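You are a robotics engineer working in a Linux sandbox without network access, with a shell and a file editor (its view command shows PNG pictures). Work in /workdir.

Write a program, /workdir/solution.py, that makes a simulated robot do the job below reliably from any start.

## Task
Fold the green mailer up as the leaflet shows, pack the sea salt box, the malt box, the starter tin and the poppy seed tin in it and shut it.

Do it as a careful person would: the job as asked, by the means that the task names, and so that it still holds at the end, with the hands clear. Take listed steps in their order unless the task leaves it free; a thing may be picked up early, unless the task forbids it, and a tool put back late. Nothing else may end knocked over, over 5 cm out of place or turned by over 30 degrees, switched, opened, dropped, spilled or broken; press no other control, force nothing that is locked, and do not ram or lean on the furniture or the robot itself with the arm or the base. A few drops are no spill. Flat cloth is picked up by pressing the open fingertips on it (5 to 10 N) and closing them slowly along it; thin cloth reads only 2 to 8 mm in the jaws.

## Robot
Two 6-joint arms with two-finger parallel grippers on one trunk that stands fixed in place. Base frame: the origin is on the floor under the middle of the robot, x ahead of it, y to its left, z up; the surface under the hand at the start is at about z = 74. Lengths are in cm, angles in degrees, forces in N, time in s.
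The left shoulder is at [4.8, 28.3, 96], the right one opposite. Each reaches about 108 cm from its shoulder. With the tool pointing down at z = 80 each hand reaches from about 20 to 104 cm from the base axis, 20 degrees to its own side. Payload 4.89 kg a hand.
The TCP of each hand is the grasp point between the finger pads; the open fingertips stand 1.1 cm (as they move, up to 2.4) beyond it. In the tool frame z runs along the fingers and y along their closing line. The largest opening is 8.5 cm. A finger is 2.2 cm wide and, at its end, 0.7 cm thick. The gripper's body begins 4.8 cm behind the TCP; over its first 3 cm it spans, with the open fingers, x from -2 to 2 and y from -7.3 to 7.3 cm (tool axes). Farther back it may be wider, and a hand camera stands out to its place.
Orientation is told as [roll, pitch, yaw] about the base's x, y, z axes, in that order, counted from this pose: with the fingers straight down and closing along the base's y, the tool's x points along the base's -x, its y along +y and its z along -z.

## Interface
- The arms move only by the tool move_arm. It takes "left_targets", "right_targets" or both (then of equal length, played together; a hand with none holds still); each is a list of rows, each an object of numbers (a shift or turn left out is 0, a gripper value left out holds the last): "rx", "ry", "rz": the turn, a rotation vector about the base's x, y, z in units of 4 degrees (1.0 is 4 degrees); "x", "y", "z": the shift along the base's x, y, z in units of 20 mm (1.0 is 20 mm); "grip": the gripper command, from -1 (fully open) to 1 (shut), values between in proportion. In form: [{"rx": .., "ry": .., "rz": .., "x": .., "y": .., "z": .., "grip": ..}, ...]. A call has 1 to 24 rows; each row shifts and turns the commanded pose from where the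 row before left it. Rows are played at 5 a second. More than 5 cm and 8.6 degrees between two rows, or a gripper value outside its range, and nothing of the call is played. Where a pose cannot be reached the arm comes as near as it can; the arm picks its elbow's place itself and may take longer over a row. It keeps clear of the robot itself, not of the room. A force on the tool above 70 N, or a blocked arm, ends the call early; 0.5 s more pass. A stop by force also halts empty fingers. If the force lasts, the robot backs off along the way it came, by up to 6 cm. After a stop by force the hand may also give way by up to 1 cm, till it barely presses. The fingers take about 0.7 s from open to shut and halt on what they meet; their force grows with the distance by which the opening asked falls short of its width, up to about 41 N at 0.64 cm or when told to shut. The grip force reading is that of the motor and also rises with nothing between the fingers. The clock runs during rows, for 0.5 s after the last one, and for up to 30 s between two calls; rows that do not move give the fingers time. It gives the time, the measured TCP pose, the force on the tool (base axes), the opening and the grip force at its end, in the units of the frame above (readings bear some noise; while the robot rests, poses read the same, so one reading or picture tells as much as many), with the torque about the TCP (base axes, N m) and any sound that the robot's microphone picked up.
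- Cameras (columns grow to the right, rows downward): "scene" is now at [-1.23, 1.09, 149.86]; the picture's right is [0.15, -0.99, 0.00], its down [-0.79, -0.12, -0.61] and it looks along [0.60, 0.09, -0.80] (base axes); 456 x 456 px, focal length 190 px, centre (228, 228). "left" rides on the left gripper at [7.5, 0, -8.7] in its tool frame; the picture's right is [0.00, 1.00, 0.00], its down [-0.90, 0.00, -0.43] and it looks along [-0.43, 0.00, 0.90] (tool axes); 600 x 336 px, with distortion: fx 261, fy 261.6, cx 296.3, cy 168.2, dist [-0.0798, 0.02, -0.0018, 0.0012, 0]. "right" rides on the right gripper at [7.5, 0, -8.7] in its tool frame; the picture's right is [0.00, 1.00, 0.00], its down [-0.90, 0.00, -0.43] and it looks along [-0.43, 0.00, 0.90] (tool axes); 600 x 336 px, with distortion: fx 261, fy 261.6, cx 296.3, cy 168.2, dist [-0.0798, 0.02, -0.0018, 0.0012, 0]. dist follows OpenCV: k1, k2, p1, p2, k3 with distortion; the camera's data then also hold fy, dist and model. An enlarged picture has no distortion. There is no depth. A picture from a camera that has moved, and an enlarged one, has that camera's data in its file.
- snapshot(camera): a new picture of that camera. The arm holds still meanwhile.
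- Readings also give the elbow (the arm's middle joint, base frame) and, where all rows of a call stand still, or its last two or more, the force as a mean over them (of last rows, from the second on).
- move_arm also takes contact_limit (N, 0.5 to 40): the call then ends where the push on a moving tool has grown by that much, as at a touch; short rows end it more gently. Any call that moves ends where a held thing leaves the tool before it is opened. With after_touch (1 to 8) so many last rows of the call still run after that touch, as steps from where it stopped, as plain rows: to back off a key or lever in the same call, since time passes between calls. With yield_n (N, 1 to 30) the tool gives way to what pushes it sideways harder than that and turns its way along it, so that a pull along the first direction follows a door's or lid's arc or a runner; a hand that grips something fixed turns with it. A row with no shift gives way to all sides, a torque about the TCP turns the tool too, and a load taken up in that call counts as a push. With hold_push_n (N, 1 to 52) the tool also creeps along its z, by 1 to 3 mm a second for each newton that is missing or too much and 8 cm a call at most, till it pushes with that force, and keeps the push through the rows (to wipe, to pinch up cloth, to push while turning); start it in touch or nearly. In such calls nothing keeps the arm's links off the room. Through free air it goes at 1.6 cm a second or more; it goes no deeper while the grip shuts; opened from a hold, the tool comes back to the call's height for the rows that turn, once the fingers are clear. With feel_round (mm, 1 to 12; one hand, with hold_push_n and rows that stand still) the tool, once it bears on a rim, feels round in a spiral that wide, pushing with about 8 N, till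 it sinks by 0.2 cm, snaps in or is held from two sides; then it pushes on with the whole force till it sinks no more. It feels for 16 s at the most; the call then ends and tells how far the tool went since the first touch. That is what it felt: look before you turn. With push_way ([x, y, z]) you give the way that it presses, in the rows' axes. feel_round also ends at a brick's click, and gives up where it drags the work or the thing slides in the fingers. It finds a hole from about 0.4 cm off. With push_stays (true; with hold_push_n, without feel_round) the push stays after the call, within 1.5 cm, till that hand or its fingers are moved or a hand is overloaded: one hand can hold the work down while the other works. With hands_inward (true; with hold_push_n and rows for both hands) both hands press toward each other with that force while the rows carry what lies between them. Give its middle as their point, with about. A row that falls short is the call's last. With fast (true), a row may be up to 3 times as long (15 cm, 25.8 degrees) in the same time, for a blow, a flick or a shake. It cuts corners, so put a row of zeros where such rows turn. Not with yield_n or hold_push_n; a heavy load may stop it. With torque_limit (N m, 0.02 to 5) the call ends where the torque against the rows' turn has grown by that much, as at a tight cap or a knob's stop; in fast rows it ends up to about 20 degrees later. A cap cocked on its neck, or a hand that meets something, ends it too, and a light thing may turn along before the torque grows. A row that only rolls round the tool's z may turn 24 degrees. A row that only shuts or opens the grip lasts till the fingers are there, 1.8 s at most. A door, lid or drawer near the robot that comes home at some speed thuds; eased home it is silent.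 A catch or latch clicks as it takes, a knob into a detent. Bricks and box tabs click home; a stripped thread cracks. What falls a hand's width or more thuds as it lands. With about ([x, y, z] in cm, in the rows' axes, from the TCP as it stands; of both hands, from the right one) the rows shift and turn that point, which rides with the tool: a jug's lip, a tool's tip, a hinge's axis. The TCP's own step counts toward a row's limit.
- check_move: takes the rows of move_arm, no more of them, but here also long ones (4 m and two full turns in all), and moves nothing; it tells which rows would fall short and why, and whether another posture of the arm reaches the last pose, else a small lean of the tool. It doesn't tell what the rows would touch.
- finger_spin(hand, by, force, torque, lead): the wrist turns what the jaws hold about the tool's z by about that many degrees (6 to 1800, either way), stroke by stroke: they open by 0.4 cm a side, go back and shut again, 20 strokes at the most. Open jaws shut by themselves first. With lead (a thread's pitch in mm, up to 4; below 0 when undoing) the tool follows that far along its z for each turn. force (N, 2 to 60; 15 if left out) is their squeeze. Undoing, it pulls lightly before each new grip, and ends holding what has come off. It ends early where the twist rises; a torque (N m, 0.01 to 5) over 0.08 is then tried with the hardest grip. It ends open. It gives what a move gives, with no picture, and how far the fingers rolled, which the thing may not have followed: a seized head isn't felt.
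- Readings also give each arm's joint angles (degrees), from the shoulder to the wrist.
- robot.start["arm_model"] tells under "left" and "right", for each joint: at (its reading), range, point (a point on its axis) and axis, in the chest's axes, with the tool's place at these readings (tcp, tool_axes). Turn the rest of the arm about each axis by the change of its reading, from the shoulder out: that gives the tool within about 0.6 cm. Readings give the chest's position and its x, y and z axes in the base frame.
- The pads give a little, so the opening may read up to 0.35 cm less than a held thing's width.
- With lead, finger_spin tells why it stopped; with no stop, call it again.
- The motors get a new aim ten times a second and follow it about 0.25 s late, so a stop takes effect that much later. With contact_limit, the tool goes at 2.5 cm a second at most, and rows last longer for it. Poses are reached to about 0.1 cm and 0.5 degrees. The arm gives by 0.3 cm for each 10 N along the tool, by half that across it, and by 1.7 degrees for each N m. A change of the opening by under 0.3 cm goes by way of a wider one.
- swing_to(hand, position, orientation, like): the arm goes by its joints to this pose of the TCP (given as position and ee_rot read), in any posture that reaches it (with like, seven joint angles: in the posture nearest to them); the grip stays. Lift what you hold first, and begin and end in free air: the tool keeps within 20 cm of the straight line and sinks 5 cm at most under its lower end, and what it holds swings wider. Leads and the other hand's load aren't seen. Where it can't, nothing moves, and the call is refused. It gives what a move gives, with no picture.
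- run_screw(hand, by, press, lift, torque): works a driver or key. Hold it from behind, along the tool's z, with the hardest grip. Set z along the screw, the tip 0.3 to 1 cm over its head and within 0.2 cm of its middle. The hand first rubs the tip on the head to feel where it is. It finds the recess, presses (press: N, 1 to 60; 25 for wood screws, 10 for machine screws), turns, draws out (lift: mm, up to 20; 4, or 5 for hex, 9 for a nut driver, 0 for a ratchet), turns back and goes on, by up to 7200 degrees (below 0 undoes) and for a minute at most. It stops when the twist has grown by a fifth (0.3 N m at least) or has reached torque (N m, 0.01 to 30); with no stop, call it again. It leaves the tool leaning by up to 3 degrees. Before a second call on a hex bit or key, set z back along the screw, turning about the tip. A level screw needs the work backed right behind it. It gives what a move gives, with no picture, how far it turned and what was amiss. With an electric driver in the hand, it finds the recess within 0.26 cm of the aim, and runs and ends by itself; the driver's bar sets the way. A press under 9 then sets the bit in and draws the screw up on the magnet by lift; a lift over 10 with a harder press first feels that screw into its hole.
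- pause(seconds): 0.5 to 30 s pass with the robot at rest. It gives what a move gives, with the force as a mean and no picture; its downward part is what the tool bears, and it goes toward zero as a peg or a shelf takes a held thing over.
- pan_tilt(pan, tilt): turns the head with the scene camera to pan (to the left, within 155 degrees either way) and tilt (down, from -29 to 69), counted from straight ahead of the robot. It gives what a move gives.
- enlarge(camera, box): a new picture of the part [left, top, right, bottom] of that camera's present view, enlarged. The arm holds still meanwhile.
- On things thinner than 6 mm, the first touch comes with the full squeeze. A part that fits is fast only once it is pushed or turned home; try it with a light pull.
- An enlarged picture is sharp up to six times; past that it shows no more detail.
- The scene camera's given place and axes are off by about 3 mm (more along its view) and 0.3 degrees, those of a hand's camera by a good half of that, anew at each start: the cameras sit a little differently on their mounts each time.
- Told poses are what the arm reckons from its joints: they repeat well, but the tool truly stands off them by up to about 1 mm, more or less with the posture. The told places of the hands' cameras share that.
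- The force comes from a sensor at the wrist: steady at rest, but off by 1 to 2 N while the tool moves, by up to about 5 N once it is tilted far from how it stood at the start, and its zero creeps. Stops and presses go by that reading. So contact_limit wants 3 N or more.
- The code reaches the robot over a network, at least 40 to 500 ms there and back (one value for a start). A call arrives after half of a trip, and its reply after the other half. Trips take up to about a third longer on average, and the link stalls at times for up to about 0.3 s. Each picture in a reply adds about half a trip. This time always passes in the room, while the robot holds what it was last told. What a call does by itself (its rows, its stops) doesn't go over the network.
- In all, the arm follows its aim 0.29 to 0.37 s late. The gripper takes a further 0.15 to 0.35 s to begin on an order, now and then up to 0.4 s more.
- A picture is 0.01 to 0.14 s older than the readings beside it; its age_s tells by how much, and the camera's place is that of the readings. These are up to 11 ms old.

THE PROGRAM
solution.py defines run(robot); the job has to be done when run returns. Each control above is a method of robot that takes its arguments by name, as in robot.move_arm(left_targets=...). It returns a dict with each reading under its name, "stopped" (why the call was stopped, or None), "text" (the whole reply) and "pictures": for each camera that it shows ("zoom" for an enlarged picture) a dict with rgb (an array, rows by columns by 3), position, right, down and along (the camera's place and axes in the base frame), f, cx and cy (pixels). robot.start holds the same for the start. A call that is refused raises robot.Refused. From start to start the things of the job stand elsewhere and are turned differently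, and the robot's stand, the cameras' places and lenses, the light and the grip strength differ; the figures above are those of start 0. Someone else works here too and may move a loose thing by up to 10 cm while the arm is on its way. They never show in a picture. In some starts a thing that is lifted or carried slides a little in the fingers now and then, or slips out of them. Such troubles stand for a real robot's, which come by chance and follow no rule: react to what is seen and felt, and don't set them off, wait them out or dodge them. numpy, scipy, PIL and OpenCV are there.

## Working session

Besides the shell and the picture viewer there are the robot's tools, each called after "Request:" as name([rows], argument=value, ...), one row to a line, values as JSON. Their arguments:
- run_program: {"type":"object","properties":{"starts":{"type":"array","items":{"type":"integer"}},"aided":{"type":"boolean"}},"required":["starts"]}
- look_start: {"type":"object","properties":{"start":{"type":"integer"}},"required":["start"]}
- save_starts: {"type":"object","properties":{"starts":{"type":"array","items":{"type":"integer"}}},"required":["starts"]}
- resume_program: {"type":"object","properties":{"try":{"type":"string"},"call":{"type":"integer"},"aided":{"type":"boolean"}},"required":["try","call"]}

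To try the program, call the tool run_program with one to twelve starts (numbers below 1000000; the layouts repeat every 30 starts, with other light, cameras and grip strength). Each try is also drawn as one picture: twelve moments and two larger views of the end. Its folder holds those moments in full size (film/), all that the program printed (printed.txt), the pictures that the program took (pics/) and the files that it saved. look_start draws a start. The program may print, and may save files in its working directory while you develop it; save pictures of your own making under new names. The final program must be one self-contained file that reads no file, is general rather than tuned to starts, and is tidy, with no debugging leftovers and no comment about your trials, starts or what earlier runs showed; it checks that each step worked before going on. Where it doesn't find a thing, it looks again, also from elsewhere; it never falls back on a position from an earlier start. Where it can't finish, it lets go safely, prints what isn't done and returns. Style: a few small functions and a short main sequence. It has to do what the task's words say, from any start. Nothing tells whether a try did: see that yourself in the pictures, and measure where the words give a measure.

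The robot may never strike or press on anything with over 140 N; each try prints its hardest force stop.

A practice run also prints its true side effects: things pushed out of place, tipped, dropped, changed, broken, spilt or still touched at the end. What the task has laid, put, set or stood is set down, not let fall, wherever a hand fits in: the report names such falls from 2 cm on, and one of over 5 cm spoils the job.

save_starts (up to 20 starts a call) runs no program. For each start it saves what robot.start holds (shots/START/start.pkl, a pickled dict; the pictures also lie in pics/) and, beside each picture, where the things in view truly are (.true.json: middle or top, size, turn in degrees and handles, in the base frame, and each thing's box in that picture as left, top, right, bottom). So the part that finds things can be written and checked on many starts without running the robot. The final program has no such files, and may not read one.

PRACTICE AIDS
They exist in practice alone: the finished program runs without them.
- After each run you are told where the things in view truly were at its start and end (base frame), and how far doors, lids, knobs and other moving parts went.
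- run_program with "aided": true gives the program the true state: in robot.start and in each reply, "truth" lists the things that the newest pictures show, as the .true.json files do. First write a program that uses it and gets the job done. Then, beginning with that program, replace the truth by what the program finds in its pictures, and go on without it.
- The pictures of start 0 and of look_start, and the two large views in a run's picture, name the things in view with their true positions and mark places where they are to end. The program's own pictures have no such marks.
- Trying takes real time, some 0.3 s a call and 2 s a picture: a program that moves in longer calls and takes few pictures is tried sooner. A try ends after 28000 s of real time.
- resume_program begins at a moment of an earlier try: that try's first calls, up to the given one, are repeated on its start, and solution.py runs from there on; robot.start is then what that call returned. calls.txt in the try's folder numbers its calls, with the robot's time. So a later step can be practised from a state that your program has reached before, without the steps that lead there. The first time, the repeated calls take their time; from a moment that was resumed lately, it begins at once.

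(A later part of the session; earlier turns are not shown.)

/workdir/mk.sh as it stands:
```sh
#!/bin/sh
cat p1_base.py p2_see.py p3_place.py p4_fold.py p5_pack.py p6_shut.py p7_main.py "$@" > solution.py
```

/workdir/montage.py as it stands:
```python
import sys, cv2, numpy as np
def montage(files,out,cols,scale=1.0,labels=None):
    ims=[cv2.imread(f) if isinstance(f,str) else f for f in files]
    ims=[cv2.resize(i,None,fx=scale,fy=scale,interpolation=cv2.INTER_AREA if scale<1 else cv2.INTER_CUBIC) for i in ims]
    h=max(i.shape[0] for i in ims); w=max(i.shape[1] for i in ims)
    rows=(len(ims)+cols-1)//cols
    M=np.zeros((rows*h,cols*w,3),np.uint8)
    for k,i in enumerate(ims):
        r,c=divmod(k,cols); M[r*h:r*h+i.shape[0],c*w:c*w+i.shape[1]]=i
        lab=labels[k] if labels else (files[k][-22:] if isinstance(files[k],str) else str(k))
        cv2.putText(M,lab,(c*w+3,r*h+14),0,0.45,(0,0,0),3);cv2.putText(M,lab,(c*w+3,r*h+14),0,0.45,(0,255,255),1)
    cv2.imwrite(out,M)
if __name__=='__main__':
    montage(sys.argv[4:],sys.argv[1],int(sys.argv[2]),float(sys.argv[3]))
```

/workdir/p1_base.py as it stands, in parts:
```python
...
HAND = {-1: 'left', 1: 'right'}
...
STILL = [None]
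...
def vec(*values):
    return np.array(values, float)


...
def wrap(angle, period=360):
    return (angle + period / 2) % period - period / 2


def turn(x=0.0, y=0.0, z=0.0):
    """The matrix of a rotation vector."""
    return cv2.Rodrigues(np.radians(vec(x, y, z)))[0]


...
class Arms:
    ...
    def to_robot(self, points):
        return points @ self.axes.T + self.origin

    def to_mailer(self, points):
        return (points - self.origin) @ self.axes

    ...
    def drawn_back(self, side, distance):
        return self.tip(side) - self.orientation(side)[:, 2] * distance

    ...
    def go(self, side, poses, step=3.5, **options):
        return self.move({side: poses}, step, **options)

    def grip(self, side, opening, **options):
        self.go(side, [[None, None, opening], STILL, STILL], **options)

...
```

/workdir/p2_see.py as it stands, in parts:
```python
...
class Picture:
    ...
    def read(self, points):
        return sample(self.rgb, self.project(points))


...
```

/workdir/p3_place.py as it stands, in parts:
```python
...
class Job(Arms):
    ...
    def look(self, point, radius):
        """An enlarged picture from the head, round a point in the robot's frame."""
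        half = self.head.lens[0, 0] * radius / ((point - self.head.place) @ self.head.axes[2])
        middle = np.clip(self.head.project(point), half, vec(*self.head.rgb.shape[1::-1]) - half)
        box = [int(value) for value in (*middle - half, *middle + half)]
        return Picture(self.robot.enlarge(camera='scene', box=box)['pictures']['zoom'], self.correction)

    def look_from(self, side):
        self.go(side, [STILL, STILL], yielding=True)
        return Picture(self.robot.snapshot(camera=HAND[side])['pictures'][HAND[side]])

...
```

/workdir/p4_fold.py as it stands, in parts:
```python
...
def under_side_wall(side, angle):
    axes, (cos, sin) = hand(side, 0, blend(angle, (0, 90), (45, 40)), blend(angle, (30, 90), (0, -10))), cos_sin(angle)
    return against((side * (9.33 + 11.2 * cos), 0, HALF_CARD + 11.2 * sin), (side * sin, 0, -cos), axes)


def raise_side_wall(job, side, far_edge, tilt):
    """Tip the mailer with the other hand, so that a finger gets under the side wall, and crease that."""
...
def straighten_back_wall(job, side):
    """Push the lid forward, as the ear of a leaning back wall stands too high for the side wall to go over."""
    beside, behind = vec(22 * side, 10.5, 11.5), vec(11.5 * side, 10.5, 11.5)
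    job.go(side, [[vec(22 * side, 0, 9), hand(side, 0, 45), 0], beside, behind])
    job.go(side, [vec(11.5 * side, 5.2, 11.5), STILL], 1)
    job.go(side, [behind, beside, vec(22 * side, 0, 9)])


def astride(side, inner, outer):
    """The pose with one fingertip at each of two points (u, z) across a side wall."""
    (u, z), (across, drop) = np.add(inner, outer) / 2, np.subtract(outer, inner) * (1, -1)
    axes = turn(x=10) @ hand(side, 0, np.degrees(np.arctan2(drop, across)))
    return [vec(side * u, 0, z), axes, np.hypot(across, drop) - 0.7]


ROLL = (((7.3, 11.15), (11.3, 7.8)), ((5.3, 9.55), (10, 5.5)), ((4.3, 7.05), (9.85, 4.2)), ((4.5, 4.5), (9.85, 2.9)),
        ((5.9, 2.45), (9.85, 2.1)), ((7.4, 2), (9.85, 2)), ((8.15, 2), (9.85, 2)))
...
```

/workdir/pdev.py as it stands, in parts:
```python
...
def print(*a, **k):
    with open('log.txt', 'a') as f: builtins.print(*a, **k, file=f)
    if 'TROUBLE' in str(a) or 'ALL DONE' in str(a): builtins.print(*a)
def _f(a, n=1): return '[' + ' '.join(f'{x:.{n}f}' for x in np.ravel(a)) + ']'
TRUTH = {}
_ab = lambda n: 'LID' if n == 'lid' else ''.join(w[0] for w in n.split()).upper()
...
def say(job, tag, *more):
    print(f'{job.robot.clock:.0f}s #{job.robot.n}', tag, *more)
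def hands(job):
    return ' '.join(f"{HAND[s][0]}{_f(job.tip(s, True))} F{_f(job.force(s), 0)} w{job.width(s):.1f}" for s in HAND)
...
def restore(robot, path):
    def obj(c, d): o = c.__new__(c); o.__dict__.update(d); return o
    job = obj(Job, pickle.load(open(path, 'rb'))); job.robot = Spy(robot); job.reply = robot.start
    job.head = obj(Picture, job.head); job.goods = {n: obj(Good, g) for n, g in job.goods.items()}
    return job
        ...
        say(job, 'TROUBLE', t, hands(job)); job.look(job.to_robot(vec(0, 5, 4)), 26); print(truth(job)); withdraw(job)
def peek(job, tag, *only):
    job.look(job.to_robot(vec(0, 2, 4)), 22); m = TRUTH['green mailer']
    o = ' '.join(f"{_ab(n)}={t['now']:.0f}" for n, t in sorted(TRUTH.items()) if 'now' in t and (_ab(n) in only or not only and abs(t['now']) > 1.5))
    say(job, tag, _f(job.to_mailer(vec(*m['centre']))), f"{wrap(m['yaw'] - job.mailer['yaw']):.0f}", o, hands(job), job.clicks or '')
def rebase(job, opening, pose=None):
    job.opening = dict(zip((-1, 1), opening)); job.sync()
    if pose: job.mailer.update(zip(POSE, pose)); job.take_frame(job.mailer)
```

```bash
cd /workdir && echo "--- 3"; cut -c1-230 runs/066_start3/log.txt; echo "--- 1"; sed -n '/place_blank/,$p' runs/066_start1/log.txt | cut -c1-170;  echo "--- 5"; sed -n '/place_blank/,$p' runs/066_start5/log.txt | cut -c1-170
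```

```text
--- 3
23s #11 calibrate edge [64.80 0.25] corr [-0.98 -0.23 0.00]
25s #15 choose_goal [71.8 0.0 -89.8] from [84.7 6.5 107.0] err [0.07 -0.07] -0.0 | malt[81 -31]m0.08 e[0.2 -0.4] popp[81 -21]m0.15 e[0.6 -0.3] sea [81 36]m0.07 e[0.0 0.2] star[100 39]m0.14 e[0.6 0.3]
43s #25 pick_up [-90.2 8.0 4.9] w4.87 popp[81 -20]m0.11 e[0.3 -0.1]
52s #29 put_down True [30.0 -0.9 0.6]
81s #42 slide_blank [14 -6 -8 22] from [84.7 6.5 107.0] to [77.3 7.3 186.1] l[-20.0 -1.5 0.3] F[0 -2 5] w0.0 r[16.9 9.1 0.0] F[0 0 0] w0.0 STOPPED
106s #55 slide_blank [14 -6 -8 22] from [79.8 7.6 153.7] to [77.7 7.0 187.7] l[-14.9 -7.0 0.3] F[1 -0 3] w0.0 r[15.9 15.8 0.0] F[-0 0 -0] w0.0 STOPPED
132s #68 slide_blank [14 -6 -8 22] from [78.4 6.7 174.5] to [77.8 6.4 188.9] l[-11.6 -10.6 0.2] F[1 -0 0] w0.0 r[15.6 19.3 0.1] F[-1 -0 -0] w0.0 None
162s #81 slide_blank [-14 -6 8 22] from [77.1 5.5 -175.2] to [76.7 2.5 -118.2] l[-19.1 11.0 0.1] F[-0 -0 0] w0.0 r[18.9 13.4 -0.0] F[-1 -0 -0] w0.0 STOPPED
188s #94 slide_blank [-14 -6 8 22] from [75.9 4.0 -135.8] to [76.3 2.6 -117.4] l[-20.2 5.6 0.1] F[0 -0 0] w0.0 r[17.3 20.2 0.1] F[-1 -0 -1] w0.0 None
215s #107 slide_blank [-14 6 14 -6] from [75.7 2.9 -119.3] to [75.8 -0.0 -89.7] l[-15.6 11.7 0.1] F[-0 -1 1] w0.0 r[15.6 -3.6 0.2] F[-1 0 -0] w0.0 None
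239s #120 slide_blank [-14 6 14 6] from [75.5 0.7 -90.4] to [71.8 0.0 -89.8] l[-15.7 7.7 0.1] F[0 -0 1] w0.0 r[15.7 7.6 0.1] F[0 -0 -0] w0.0 None
243s #124 place_blank [71.7 0.4 -89.9] err [0.11 -0.11] 0.1 | 
243s #124 SAVED place_blank
   stop: stopped in row 2 (right hand): the held thing left the tool; the commanded pose is now the measured one
277s #137 observe [71.2 -0.3 -95.1] e[0.1 -0.1]-0 back=1/0
   text: ['left hand out of reach, approached as far as the arm can: row 3 (row 3: joint 3 at its end (1 is at the shoulder); short by 0.9 cm and 0.0 degrees)']
   text: ['left hand out of reach, approached as far as the arm can: row 2 (row 2: joint 3 at its end (1 is at the shoulder); short by 1.1 cm and 3.0 degrees)']
294s #144 TROUBLE a hand did not get to its place l[-6.3 23.6 3.3] F[-3 1 0] w0.0 r[1.1 -0.5 0.9] F[-1 -0 14] w8.2
err [-0.09 -0.07] 1.9 | BW=12 LID=8
   text: ['left hand out of reach, approached as far as the arm can: row 10 (row 10: joint 3 at its end (1 is at the shoulder); short by 2.0 cm and 0.0 degrees)']
--- 1
74s #42 place_blank [66.9 4.0 -90.3] err [0.05 0.02] -0.3 | 
74s #42 SAVED place_blank
   stop: stopped in row 2 (right hand): the held thing left the tool; the commanded pose is now the measured one
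105s #55 observe [66.6 3.6 -93.9] e[-0.1 0.0]0 back=42/46
   stop: stopped in row 2 (right hand): the held thing left the tool; the commanded pose is now the measured one
147s #73 observe [66.5 3.5 -93.5] e[-0.0 0.0]-1 back=95/93
147s #73 SAVED fold_back_wall
177s #85 observe [71.4 2.9 -93.6] e[0.1 -0.0]0 front=90/90
177s #86 observe [71.5 2.8 -93.7] e[0.2 0.0]0
177s #86 SAVED fold_front_wall
192s #91 observe [71.5 2.8 -93.7] e[0.2 0.0]0 back=81/80 LBE=76/77
203s #96 observe [71.5 2.8 -93.7] e[0.2 0.0]0 back=82/82 LFE=104/79
217s #103 observe [71.7 3.1 -93.6] e[-0.1 -0.0]-1
230s #108 observe [71.8 3.1 -93.6] e[-0.1 0.1]-1 back=82/81 RBE=75/76
241s #113 observe [71.7 3.1 -93.6] e[-0.1 0.0]-1 back=84/83 RFE=96/79
   stop: stopped in row 24 (right hand): the held thing left the tool; the commanded pose is now the measured one
279s #129 press_wall_top True clicks 2
288s #135 observe [71.8 3.1 -94.0] e[-0.0 0.0]0
317s #147 press_wall_top True clicks 2
322s #151 observe [72.0 3.1 -94.2] e[-0.0 0.2]-0 back=87/86 LO=90/90 RO=90/90
322s #151 SAVED fold_side_walls
322s #152 observe [72.0 3.1 -94.2] e[-0.0 0.2]-0
339s #167 pick_up [-125.8 8.0 3.8] w3.79 sea [84 37]m0.12 e[0.0 -0.1]
339s #167 choose_slot [-2.8 0.4 0.3]
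351s #172 put_down True [-2.8 0.4 0.9]
355s #176 find_in_tray [-2.7 0.6 1.2] m0.14 e[0.2 -0.2 0.0]
358s #178 observe [72.0 3.1 -94.2] e[0.0 0.2]-0
365s #184 TROUBLE the malt box lies where it cannot be gripped l[-27.0 -8.1 14.0] F[0 0 -1] w0.0 r[20.6 24.7 9.1] F[1 -1 1] w6.0
err [0.01 0.20] -0.2 | BW=86 FW=86 LBE=89 LFE=89 LIW=97 LOW=90 LWT=82 RBE=89 RFE=89 RIW=98 ROW=90 RWT=81
--- 5
82s #46 place_blank [67.3 2.1 -89.7] err [0.07 0.11] 0.3 | 
82s #46 SAVED place_blank
   stop: stopped in row 2 (right hand): the held thing left the tool; the commanded pose is now the measured one
116s #59 observe [67.3 1.8 -92.0] e[0.1 0.2]0 back=43/46
   stop: stopped in row 2 (right hand): the held thing left the tool; the commanded pose is now the measured one
160s #76 observe [67.1 1.7 -91.6] e[0.2 0.2]-1 back=92/90
160s #76 SAVED fold_back_wall
189s #88 observe [72.3 1.1 -91.8] e[0.3 0.1]0 front=90/89
189s #89 observe [72.1 1.1 -91.8] e[0.3 -0.0]0
189s #89 SAVED fold_front_wall
202s #94 observe [72.2 1.2 -91.9] e[0.2 -0.1]0 back=80/79 LBE=75/76
213s #99 observe [72.2 1.2 -91.8] e[0.2 -0.1]0 back=82/81 LFE=104/81
228s #106 observe [72.2 1.3 -92.2] e[0.0 -0.0]-0
241s #111 observe [72.2 1.3 -92.3] e[-0.0 -0.0]-0 back=79/79 RBE=75/75
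253s #116 observe [72.2 1.3 -92.2] e[-0.0 -0.0]-0 back=80/80 RFE=96/80
292s #132 press_wall_top True clicks 2
302s #138 observe [72.2 1.2 -91.9] e[0.1 -0.0]0
332s #150 press_wall_top True clicks 2
338s #154 observe [72.3 1.2 -92.2] e[0.1 0.1]-0 back=85/85 LO=90/90 RO=90/90
338s #154 SAVED fold_side_walls
338s #155 observe [72.3 1.2 -92.2] e[0.1 0.1]-0
357s #170 pick_up [-79.8 8.0 3.8] w3.79 sea [84 36]m0.06 e[0.3 0.2]
357s #170 choose_slot [-2.8 0.4 0.3]
370s #175 put_down True [-2.8 0.4 0.9]
374s #179 find_in_tray [-2.8 0.7 1.2] m0.16 e[0.7 -0.1 0.0]
378s #181 observe [72.3 1.2 -92.2] e[0.1 0.1]-0
393s #193 pick_up [-87.8 8.0 3.8] w3.79 malt[89 -23]m0.06 e[-0.0 0.0]
393s #193 choose_slot [2.8 0.4 0.3]
405s #198 put_down True [2.8 0.4 0.9]
408s #202 find_in_tray [2.9 0.4 1.2] m0.15 e[-0.0 -0.0 0.0]
411s #204 observe [72.3 1.2 -92.2] e[0.1 0.1]-0
426s #216 pick_up [-87.8 8.0 4.9] w4.88 star[87 26]m0.11 e[0.4 0.1]
426s #216 choose_slot [-3.3 0.4 2.2]
438s #221 put_down True [-3.3 0.4 2.8]
442s #225 find_in_tray [-3.1 0.4 3.2] m0.08 e[0.4 -0.1 0.1]
444s #227 observe [72.3 1.2 -92.2] e[0.1 0.1]-0
457s #239 pick_up [-92.8 8.0 4.9] w4.84 popp[69 -27]m0.11 e[0.3 0.0]
457s #239 choose_slot [3.3 0.4 2.2]
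469s #244 put_down True [3.3 0.4 2.8]
473s #248 find_in_tray [3.4 0.3 3.2] m0.10 e[0.1 -0.1 0.1]
476s #249 SAVED pack_goods
510s #261 observe [72.5 1.5 -93.5] e[0.1 0.1]-0 LW=84/84
510s #261 SAVED fold_wings
544s #273 observe [73.4 1.4 -96.2] e[0.2 0.0]-0
552s #277 lid_gap -0.20 err [0.17 0.01] -0.2 | BW=91 FW=85 LBE=89 LFE=89 LIW=85 LLW=89 LOW=90 LWT=94 LID=91 RBE=90 RFE=89 RIW=98 RLW=103 ROW=90 RWT=81 TF=88
555s #278 SAVED shut_lid
ALL DONE err [0.17 0.01] -0.2 | BW=91 FW=85 LBE=89 LFE=89 LIW=85 LLW=89 LOW=90 LWT=94 LID=91 RBE=90 RFE=89 RIW=98 RLW=103 ROW=90 RWT=81 TF=88
```

```bash
cd /workdir
cat > main.py <<'EOF'
def run(robot):
    job=restore(robot,'/workdir/runs/066_start6/job_fold_front_wall.pkl'); rebase(job,(0,0),(71.8,-8.3,-88.4))
    job.mailer.update({(e,s):85 for e in ('back ear','front ear') for s in HAND})
    K='BW','FW','RBE','RFE','ROW','RWT','RIW'
    side=1
    raise_side_wall(job, 1, far_edge=22, tilt=7); peek(job,'up',*K)
    straighten_back_wall(job,1); peek(job,'nudged',*K)
    job.go(side, [under_side_wall(side, angle) for angle in (*range(30, 91, 10), 95)], 2); peek(job,'up',*K)
    for i,(inner, outer) in enumerate(ROLL):
        job.go(1,[astride(1, inner, outer), STILL],0.6)
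        if i>1: peek(job,i,*K)
    job.grip(1,0); peek(job,'shut',*K); job.look_from(1)
    job.grip(1,3,yielding=True); peek(job,'3',*K)
    job.go(1, [job.drawn_back(1, 7)]); peek(job,'up',*K)
    builtins.print(open('log.txt').read())
EOF
./mk.sh pdev.py main.py; ls runs/066_start3/film runs/066_start3/pics | tail -32; sed -n 124,138p runs/066_start3/calls.txt | cut -c1-200
```

```text
107_zoom.json
107_zoom.png
108_zoom.json
108_zoom.png
111_zoom.json
111_zoom.png
122_zoom.json
122_zoom.png
123_zoom.json
123_zoom.png
124_zoom.json
124_zoom.png
126_zoom.json
126_zoom.png
137_zoom.json
137_zoom.png
138_zoom.json
138_zoom.png
139_zoom.json
139_zoom.png
141_zoom.json
141_zoom.png
152_zoom.json
152_zoom.png
153_zoom.json
153_zoom.png
154_zoom.json
154_zoom.png
169_zoom.json
169_zoom.png
178_zoom.json
178_zoom.png
124 244.1 s enlarge
125 248.9 s move_arm
126 250.8 s move_arm
127 252.3 s move_arm
128 255.4 s move_arm
129 257.7 s move_arm
130 259.6 s move_arm
131 265.3 s move_arm
132 268.4 s move_arm
133 269.7 s move_arm
134 270.8 s move_arm
135 273.6 s move_arm
136 277.2 s move_arm
137 277.4 s enlarge
138 281.3 s move_arm
```

Request:
resume_program(try="066_start6", call=131, aided=true)

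```text
start 6: the program ran to its end; ended at 346 s after 32 calls; force stops 0; side effects: kit box front is still touched; picture: runs/067_start6/film.png
truly, at the start (base frame, cm): green mailer middle [76.6, -12.7, 74.1], turned -56.0 degrees; sea salt box middle [72.1, 14.5, 74.9], turned 76.0 degrees; green mailer inside top [76.9, -12.5, 74.3], turned -56.0 degrees; malt box middle [100.1, -34.4, 74.9], turned 43.0 degrees; starter tin middle [85.0, 14.9, 74.9], turned 38.0 degrees; poppy seed tin middle [76.3, -41.1, 74.9], turned 7.0 degrees; green mailer left inner wall middle [66.0, 3.2, 74.1], turned to 0.0 degrees (shut 90.0, open 0.0); green mailer left wall top middle [67.8, 0.4, 74.1], turned to 0.0 degrees (shut 90.0, open 0.0); green mailer left outer wall middle [69.7, -2.4, 74.1], turned to -0.0 degrees (shut 90.0, open 0.0); green mailer left front ear middle [63.3, -7.8, 74.1], turned to -0.0 degrees (shut 90.0, open 0.0); green mailer left back ear middle [77.2, 1.4, 74.1], turned to 0.0 degrees (shut 90.0, open 0.0); blue handle middle [70.9, 36.0, 77.0], turned 0.0 degrees; green mailer left lid wing middle [84.7, 5.3, 74.1], turned to 0.0 degrees (shut 90.0, open 0.0); red handle middle [80.9, 35.0, 77.0], turned 0.0 degrees; green mailer front wall middle [69.6, -17.4, 74.1], turned to 0.0 degrees (shut 90.0, open 0.0); yellow handle middle [69.9, 44.5, 77.0], turned 0.0 degrees
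truly, at the end (base frame, cm): green mailer middle [71.8, -8.3, 74.2], turned -88.0 degrees; sea salt box middle [71.9, 23.5, 74.9], turned 0.0 degrees; green mailer inside top [72.2, -8.3, 74.3], turned -88.0 degrees; malt box middle [100.1, -34.4, 74.9], turned 43.0 degrees; starter tin middle [85.0, 14.9, 74.9], turned 38.0 degrees; poppy seed tin middle [76.3, -41.1, 74.9], turned 7.0 degrees; green mailer right wall top middle [72.1, -17.3, 80.4], turned to 72.2 degrees (shut 90.0, open 0.0); green mailer left front ear middle [68.4, 1.0, 77.1], turned to 78.4 degrees (shut 90.0, open 0.0); green mailer front wall middle [66.4, -8.5, 77.2], turned to 89.1 degrees (shut 90.0, open 0.0); green mailer right inner wall middle [72.1, -17.0, 77.5], turned to 106.8 degrees (shut 90.0, open 0.0); green mailer right outer wall middle [72.1, -17.7, 77.2], turned to 89.8 degrees (shut 90.0, open 0.0); green mailer right front ear middle [69.0, -17.4, 77.1], turned to 89.5 degrees (shut 90.0, open 0.0); green mailer right lid wing middle [78.7, -18.6, 85.5], turned to 2.4 degrees (shut 90.0, open 0.0); green mailer left back ear middle [74.9, 1.3, 77.3], turned to 76.4 degrees (shut 90.0, open 0.0); green mailer left outer wall middle [71.4, 4.1, 74.2], turned to 0.6 degrees (shut 90.0, open 0.0); green mailer lid middle [78.5, -8.1, 85.4], turned to 0.4 degrees (shut 90.0, open 0.0)
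truly, parts that move: green mailer left inner wall turns from 90 (shut) to 0 (open) degrees: 0 at the start, 0 to 0.6 on the way, 0.5 at the end; green mailer left wall top turns from 90 (shut) to 0 (open) degrees: 0 at the start, -0.6 to 0 on the way, -0.3 at the end; green mailer left outer wall turns from 90 (shut) to 0 (open) degrees: -0 at the start, -0 to 6.6 on the way, 0.6 at the end; green mailer left front ear turns from 90 (shut) to 0 (open) degrees: -0 at the start, -0 to 90 on the way, 78.4 at the end; green mailer left back ear turns from 90 (shut) to 0 (open) degrees: 0 at the start, -73.1 to 131.6 on the way, 76.4 at the end; green mailer left lid wing turns from 90 (shut) to 0 (open) degrees: 0 at the start, 0 to 0 on the way, 0 at the end; green mailer front wall turns from 90 (shut) to 0 (open) degrees: 0 at the start, -2.7 to 89.8 on the way, 89.1 at the end; green mailer right front ear turns from 90 (shut) to 0 (open) degrees: -0 at the start, -0 to 91.9 on the way, 89.5 at the end
305s #5 up [0.0 0.0 0.2] 0 BW=83 FW=89 RBE=89 RFE=89 RIW=6 ROW=89 RWT=6 l[-5.0 -5.4 3.6] F[0 0 1] w0.3 r[9.0 -0.1 11.3] F[-1 -1 0] w0.0 
314s #9 nudged [0.1 -0.0 0.2] 0 BW=91 FW=89 RBE=88 RFE=89 RIW=1 ROW=89 RWT=1 l[-5.0 -5.4 3.6] F[-0 0 1] w0.3 r[22.0 -0.0 8.9] F[-3 -0 1] w0.0 
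318s #11 up [0.2 -0.0 0.4] 0 BW=91 FW=90 RBE=90 RFE=90 RIW=4 ROW=90 RWT=5 l[-5.0 -5.5 3.6] F[-0 -0 2] w0.3 r[9.1 -0.1 11.3] F[-2 -1 1] w0.0 
324s #15 2 [0.1 -0.0 0.2] 0 BW=91 FW=89 RBE=90 RFE=90 RIW=21 ROW=90 RWT=68 l[-5.0 -5.4 3.6] F[-1 0 0] w0.3 r[7.1 0.0 5.7] F[-1 0 2] w5.6 
328s #17 3 [0.1 -0.0 0.2] 0 BW=83 FW=89 RBE=90 RFE=90 RIW=43 ROW=90 RWT=77 l[-5.0 -5.5 3.6] F[1 0 0] w0.3 r[7.2 -0.0 3.7] F[-2 -1 2] w4.9 
   stop: stopped in row 4 (right hand): the held thing left the tool; the commanded pose is now the measured one
331s #20 4 [0.0 0.0 0.2] 0 BW=83 FW=89 RBE=89 RFE=89 RIW=62 ROW=88 RWT=88 l[-5.0 -5.5 3.6] F[0 0 -0] w0.3 r[7.9 0.0 2.4] F[-0 0 2] w3.3 
333s #22 5 [0.1 -0.0 0.2] 0 BW=83 FW=89 RBE=89 RFE=89 RIW=77 ROW=89 RWT=88 l[-5.0 -5.5 3.6] F[2 0 1] w0.3 r[8.6 -0.1 2.1] F[-3 -0 1] w2.1 
335s #24 6 [0.2 -0.0 0.1] 0 BW=83 FW=89 RBE=89 RFE=89 RIW=97 ROW=89 RWT=75 l[-4.9 -5.5 3.5] F[5 1 -1] w0.3 r[8.9 -0.0 2.2] F[-5 -1 5] w1.6 
338s #26 shut [0.0 0.0 0.2] 0 BW=83 FW=89 RBE=90 RFE=90 RIW=110 ROW=90 RWT=70 l[-5.0 -5.5 3.6] F[1 0 -0] w0.3 r[9.1 -0.0 2.2] F[-1 -0 5] w0.9 
343s #30 3 [0.0 0.0 0.2] 0 BW=83 FW=89 RBE=90 RFE=90 RIW=107 ROW=90 RWT=72 l[-5.0 -5.5 3.6] F[0 0 1] w0.3 r[9.0 -0.0 2.1] F[0 0 0] w3.0 
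345s #32 up [0.0 0.0 0.2] 0 BW=83 FW=89 RBE=90 RFE=90 RIW=107 ROW=90 RWT=72 l[-5.0 -5.5 3.6] F[-0 0 1] w0.3 r[9.0 -1.2 8.9] F[0 1 -1] w3.0
```

```bash
cd /workdir && python3 - <<'EOF'
s=open('pdev.py').read()
a=s.index("def peek"); b=s.index("def rebase")
s=s[:a]+'''def peek(job, tag, *only):
    old = dict(TRUTH); job.look(job.to_robot(vec(0, 2, 6)), 24); m = TRUTH['green mailer']
    o = ' '.join(f"{_ab(n)}={t['now']:.1f}" + '?' * (t is old.get(n)) for n, t in sorted(TRUTH.items()) if 'now' in t and (_ab(n) in only or not only and abs(t['now']) > 1.5))
    _, v, z = (vec(*TRUTH['lid']['centre']) - m['centre']) @ turn(z=m['yaw'])
    say(job, tag, _f(job.to_mailer(vec(*m['centre']))), f"{wrap(m['yaw'] - job.mailer['yaw']):.0f} bw{np.degrees(np.arctan2(z, v - 5.4)):.1f}", o, hands(job), job.clicks or '')
def dump(): builtins.print(open('log.txt').read())
'''+s[b:]
open('pdev.py','w').write(s)
EOF
cat > main.py <<'EOF'
def run(robot):
    job=restore(robot,'/workdir/runs/066_start6/job_fold_front_wall.pkl'); rebase(job,(0,0),(71.8,-8.3,-88.4))
    job.mailer.update({(e,s):85 for e in ('back ear','front ear') for s in HAND})
    K='BW','RBE','ROW','RWT','RIW'
    side=1
    raise_side_wall(job, 1, far_edge=22, tilt=7); peek(job,'up',*K)
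    straighten_back_wall(job,1); peek(job,'nudged',*K)
    for a in (30,60,80,90,95):
        job.go(side, [under_side_wall(side, a)], 2); peek(job,a,*K)
    for i,(inner, outer) in enumerate(ROLL[:4]):
        job.go(1,[astride(1, inner, outer), STILL],0.6)
        peek(job,i,*K)
    job.look_from(1); job.look_from(-1); job.look(job.to_robot(vec(7,3,8)),14)
    dump()
EOF
./mk.sh pdev.py main.py; python3 montage.py m1.png 3 0.5 runs/066_start3/pics/154_zoom.png runs/066_start3/pics/169_zoom.png runs/066_start3/pics/178_zoom.png; ls runs/066_start3/film
```

```text
00_0s.png
01_17s.png
02_40s.png
03_61s.png
04_81s.png
05_99s.png
06_126s.png
07_153s.png
08_181s.png
09_215s.png
10_268s.png
11_304s.png
```

Request:
resume_program(try="066_start6", call=131, aided=true)

```text
start 6: the program ran to its end; ended at 339 s after 32 calls; force stops 0; side effects: kit box front is still touched; kit box right inner is still touched; picture: runs/068_start6/film.png
truly, at the start (base frame, cm): green mailer middle [76.6, -12.7, 74.1], turned -56.0 degrees; sea salt box middle [72.1, 14.5, 74.9], turned 76.0 degrees; green mailer inside top [76.9, -12.5, 74.3], turned -56.0 degrees; malt box middle [100.1, -34.4, 74.9], turned 43.0 degrees; starter tin middle [85.0, 14.9, 74.9], turned 38.0 degrees; poppy seed tin middle [76.3, -41.1, 74.9], turned 7.0 degrees; green mailer left inner wall middle [66.0, 3.2, 74.1], turned to 0.0 degrees (shut 90.0, open 0.0); green mailer left wall top middle [67.8, 0.4, 74.1], turned to 0.0 degrees (shut 90.0, open 0.0); green mailer left outer wall middle [69.7, -2.4, 74.1], turned to -0.0 degrees (shut 90.0, open 0.0); green mailer left front ear middle [63.3, -7.8, 74.1], turned to -0.0 degrees (shut 90.0, open 0.0);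 green mailer left back ear middle [77.2, 1.4, 74.1], turned to 0.0 degrees (shut 90.0, open 0.0); blue handle middle [70.9, 36.0, 77.0], turned 0.0 degrees; green mailer left lid wing middle [84.7, 5.3, 74.1], turned to 0.0 degrees (shut 90.0, open 0.0); red handle middle [80.9, 35.0, 77.0], turned 0.0 degrees; green mailer front wall middle [69.6, -17.4, 74.1], turned to 0.0 degrees (shut 90.0, open 0.0); yellow handle middle [69.9, 44.5, 77.0], turned 0.0 degrees
truly, at the end (base frame, cm): green mailer middle [71.8, -8.4, 74.2], turned -88.0 degrees; sea salt box middle [71.9, 23.5, 74.9], turned 0.0 degrees; green mailer inside top [72.2, -8.4, 74.3], turned -88.0 degrees; starter tin middle [85.0, 14.9, 74.9], turned 38.0 degrees; poppy seed tin middle [76.3, -41.1, 74.9], turned 7.0 degrees; green mailer right wall top middle [72.1, -17.3, 80.2], turned to 99.4 degrees (shut 90.0, open 0.0); green mailer right inner wall middle [72.0, -14.3, 78.8], turned to 15.7 degrees (shut 90.0, open 0.0); green mailer right outer wall middle [72.1, -17.7, 77.2], turned to 90.4 degrees (shut 90.0, open 0.0); green mailer right front ear middle [69.0, -17.5, 77.1], turned to 90.0 degrees (shut 90.0, open 0.0); green mailer left front ear middle [68.4, 1.0, 77.1], turned to 78.5 degrees (shut 90.0, open 0.0); green mailer front wall middle [66.4, -8.6, 77.2], turned to 89.6 degrees (shut 90.0, open 0.0); green mailer right lid wing middle [77.7, -18.7, 85.5], turned to 1.2 degrees (shut 90.0, open 0.0); green mailer left back ear middle [74.7, 1.2, 77.1], turned to 76.4 degrees (shut 90.0, open 0.0); green mailer back wall middle [77.3, -8.2, 77.2], turned to 88.6 degrees (shut 90.0, open 0.0); green mailer left outer wall middle [71.4, 4.0, 74.2], turned to 0.3 degrees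 (shut 90.0, open 0.0); green mailer lid middle [77.4, -8.2, 85.5], turned to 0.9 degrees (shut 90.0, open 0.0)
truly, parts that move: green mailer left inner wall turns from 90 (shut) to 0 (open) degrees: 0 at the start, 0 to 0 on the way, 0 at the end; green mailer left wall top turns from 90 (shut) to 0 (open) degrees: 0 at the start, -0.4 to 0 on the way, -0.3 at the end; green mailer left outer wall turns from 90 (shut) to 0 (open) degrees: -0 at the start, -0 to 6.9 on the way, 0.3 at the end; green mailer left front ear turns from 90 (shut) to 0 (open) degrees: -0 at the start, -0 to 78.5 on the way, 78.5 at the end; green mailer left back ear turns from 90 (shut) to 0 (open) degrees: 0 at the start, 0 to 76.5 on the way, 76.4 at the end; green mailer left lid wing turns from 90 (shut) to 0 (open) degrees: 0 at the start, 0 to 0 on the way, 0 at the end; green mailer front wall turns from 90 (shut) to 0 (open) degrees: 0 at the start, 0 to 89.6 on the way, 89.6 at the end; green mailer right inner wall turns from 90 (shut) to 0 (open) degrees: -0 at the start, -0 to 15.7 on the way, 15.7 at the end
305s #5 up [0.1 -0.0 0.2] 0 bw76.5 BW=80.8 RBE=89.3 RIW=5.8 ROW=89.2 RWT=6.5 l[-5.0 -5.5 3.6] F[0 0 1] w0.3 r[9.1 -0.1 11.3] F[-1 0 -0] w0.0 
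314s #9 nudged [0.1 -0.0 0.2] 0 bw91.5 BW=91.4 RBE=87.7? RIW=1.3 ROW=37.8? RWT=1.3 l[-5.0 -5.4 3.6] F[0 0 1] w0.3 r[22.0 -0.0 9.0] F[-3 0 1] w0.0 
316s #11 30 [0.1 -0.0 0.2] 0 bw91.5 BW=90.6 RBE=85.7 RIW=1.3 ROW=37.8 RWT=1.3 l[-5.0 -5.4 3.6] F[-0 0 1] w0.3 r[19.4 -0.0 5.0] F[-3 -1 0] w0.0 
318s #13 60 [0.1 -0.0 0.2] 0 bw91.5 BW=88.7 RBE=86.5 RIW=1.7 ROW=60.0 RWT=1.9 l[-5.0 -5.4 3.6] F[0 -0 1] w0.3 r[15.6 -0.0 9.4] F[-1 0 -0] w0.0 
320s #15 80 [0.1 -0.0 0.2] 0 bw91.5 BW=88.7 RBE=88.3 RIW=2.9 ROW=77.5 RWT=3.3 l[-5.0 -5.4 3.6] F[-0 0 1] w0.3 r[12.0 -0.1 11.0] F[-1 -1 -0] w0.0 
322s #17 90 [0.1 -0.0 0.2] 0 bw91.5 BW=88.6 RBE=89.1 RIW=3.6 ROW=86.2 RWT=4.1 l[-5.0 -5.4 3.6] F[-0 0 1] w0.3 r[10.1 -0.1 11.3] F[-1 -0 0] w0.0 
323s #19 95 [0.1 -0.0 0.2] 0 bw89.0 BW=88.6? RBE=89.8 RIW=4.5 ROW=90.3 RWT=5.4 l[-5.0 -5.4 3.6] F[-0 -0 1] w0.3 r[9.1 -0.0 11.4] F[-1 -0 0] w0.0 
326s #21 0 [0.1 -0.0 0.2] 0 bw89.0 BW=88.6? RBE=90.0 RIW=12.5 ROW=90.4 RWT=14.2 l[-5.0 -5.4 3.6] F[-1 -0 -0] w0.3 r[9.3 0.0 9.5] F[-1 0 2] w4.5 
329s #23 1 [0.1 -0.0 0.2] 0 bw89.0 BW=88.6? RBE=90.0 RIW=12.4 ROW=90.4 RWT=43.3 l[-5.0 -5.4 3.6] F[-2 -0 0] w0.3 r[7.6 -0.0 7.5] F[0 0 2] w5.6 
331s #25 2 [0.1 -0.0 0.2] 0 bw89.0 BW=88.6 RBE=90.0 RIW=11.2 ROW=90.4 RWT=74.6 l[-5.0 -5.4 3.6] F[1 0 0] w0.3 r[7.1 -0.0 5.7] F[-1 0 2] w5.6 
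334s #27 3 [0.1 -0.0 0.2] 0 bw89.0 BW=88.6 RBE=90.0 RIW=15.3 ROW=90.4 RWT=99.6 l[-5.0 -5.4 3.6] F[-0 0 0] w0.3 r[7.2 0.0 3.8] F[-0 0 3] w4.9
```

```bash
cd /workdir && grep -h -A1 -E "\bear\b" runs/03[4-9]_start13/printed.txt | cut -c1-260 | head -40
```

```text
  LOOK ear: [ 5.3 -2.3  0.1] yaw -82.0 tilt 0  BW=86 LBE=-30 LID=11
  LOOK rel: [ 5.3 -2.3  0.1] yaw -82.0 tilt 0  BW=86 LBE=-29 LID=11
  LOOK ear: [ 6.6 -2.3  0.2] yaw -78.0 tilt 0  BW=83 LBE=-29 LLW=2 LID=10
  LOOK rel: [ 6.6 -2.3  0.1] yaw -78.0 tilt 0  BW=83 LBE=-31 LID=10
--
  LOOK ear: [0.1 0.2 0.2] yaw -89.0 tilt 0  BW=88 FW=90 LBE=-47 LLW=11
  LOOK rel: [0.  0.1 0.2] yaw -88.0 tilt 0  BW=88 FW=90 LBE=-47 LLW=12
  LOOK ear: [0.1 0.1 0.2] yaw -88.0 tilt 0  BW=88 FW=90 LBE=-47 LFE=164 LLW=12
  LOOK rel: [0.  0.  0.2] yaw -88.0 tilt 0  BW=88 FW=90 LFE=86
--
  LOOK ear: [0.1 0.1 0.1] yaw -88.0 tilt 0  BW=82 FW=90 LBE=157
  LOOK rel: [0.  0.1 0.2] yaw -88.0 tilt 0  BW=82 FW=90 LBE=84
  LOOK ear: [ 0.1 -0.   0.1] yaw -88.0 tilt 0  BW=82 FW=90 LBE=84 LFE=162
  LOOK rel: [0.  0.  0.2] yaw -88.0 tilt 0  BW=82 FW=90 LBE=84 LFE=86 RBE=-37
--
  LOOK ear: [-0.1  0.2  0.2] yaw -87.0 tilt 0  BW=82 FW=90 LBE=84 LFE=86 RBE=155
  LOOK rel: [0.  0.1 0.1] yaw -88.0 tilt 0  FW=90 LBE=84 LFE=86 RBE=81
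  LOOK ear: [0.  0.1 0.2] yaw -88.0 tilt 0  BW=83 FW=90 LBE=84 LFE=86 RBE=81 RFE=165
  LOOK rel: [0.  0.1 0.2] yaw -88.0 tilt 0  BW=83 FW=90 LBE=84 LFE=86 RFE=88
```

```bash
cd /workdir && python3 montage.py m1.png 3 0.6 runs/066_start3/pics/154_zoom.png runs/066_start3/pics/169_zoom.png runs/066_start3/film/10_268s.png && python3 -c "
from PIL import Image; print(Image.open('m1.png').size)"
```

```text
(1152, 274)
```

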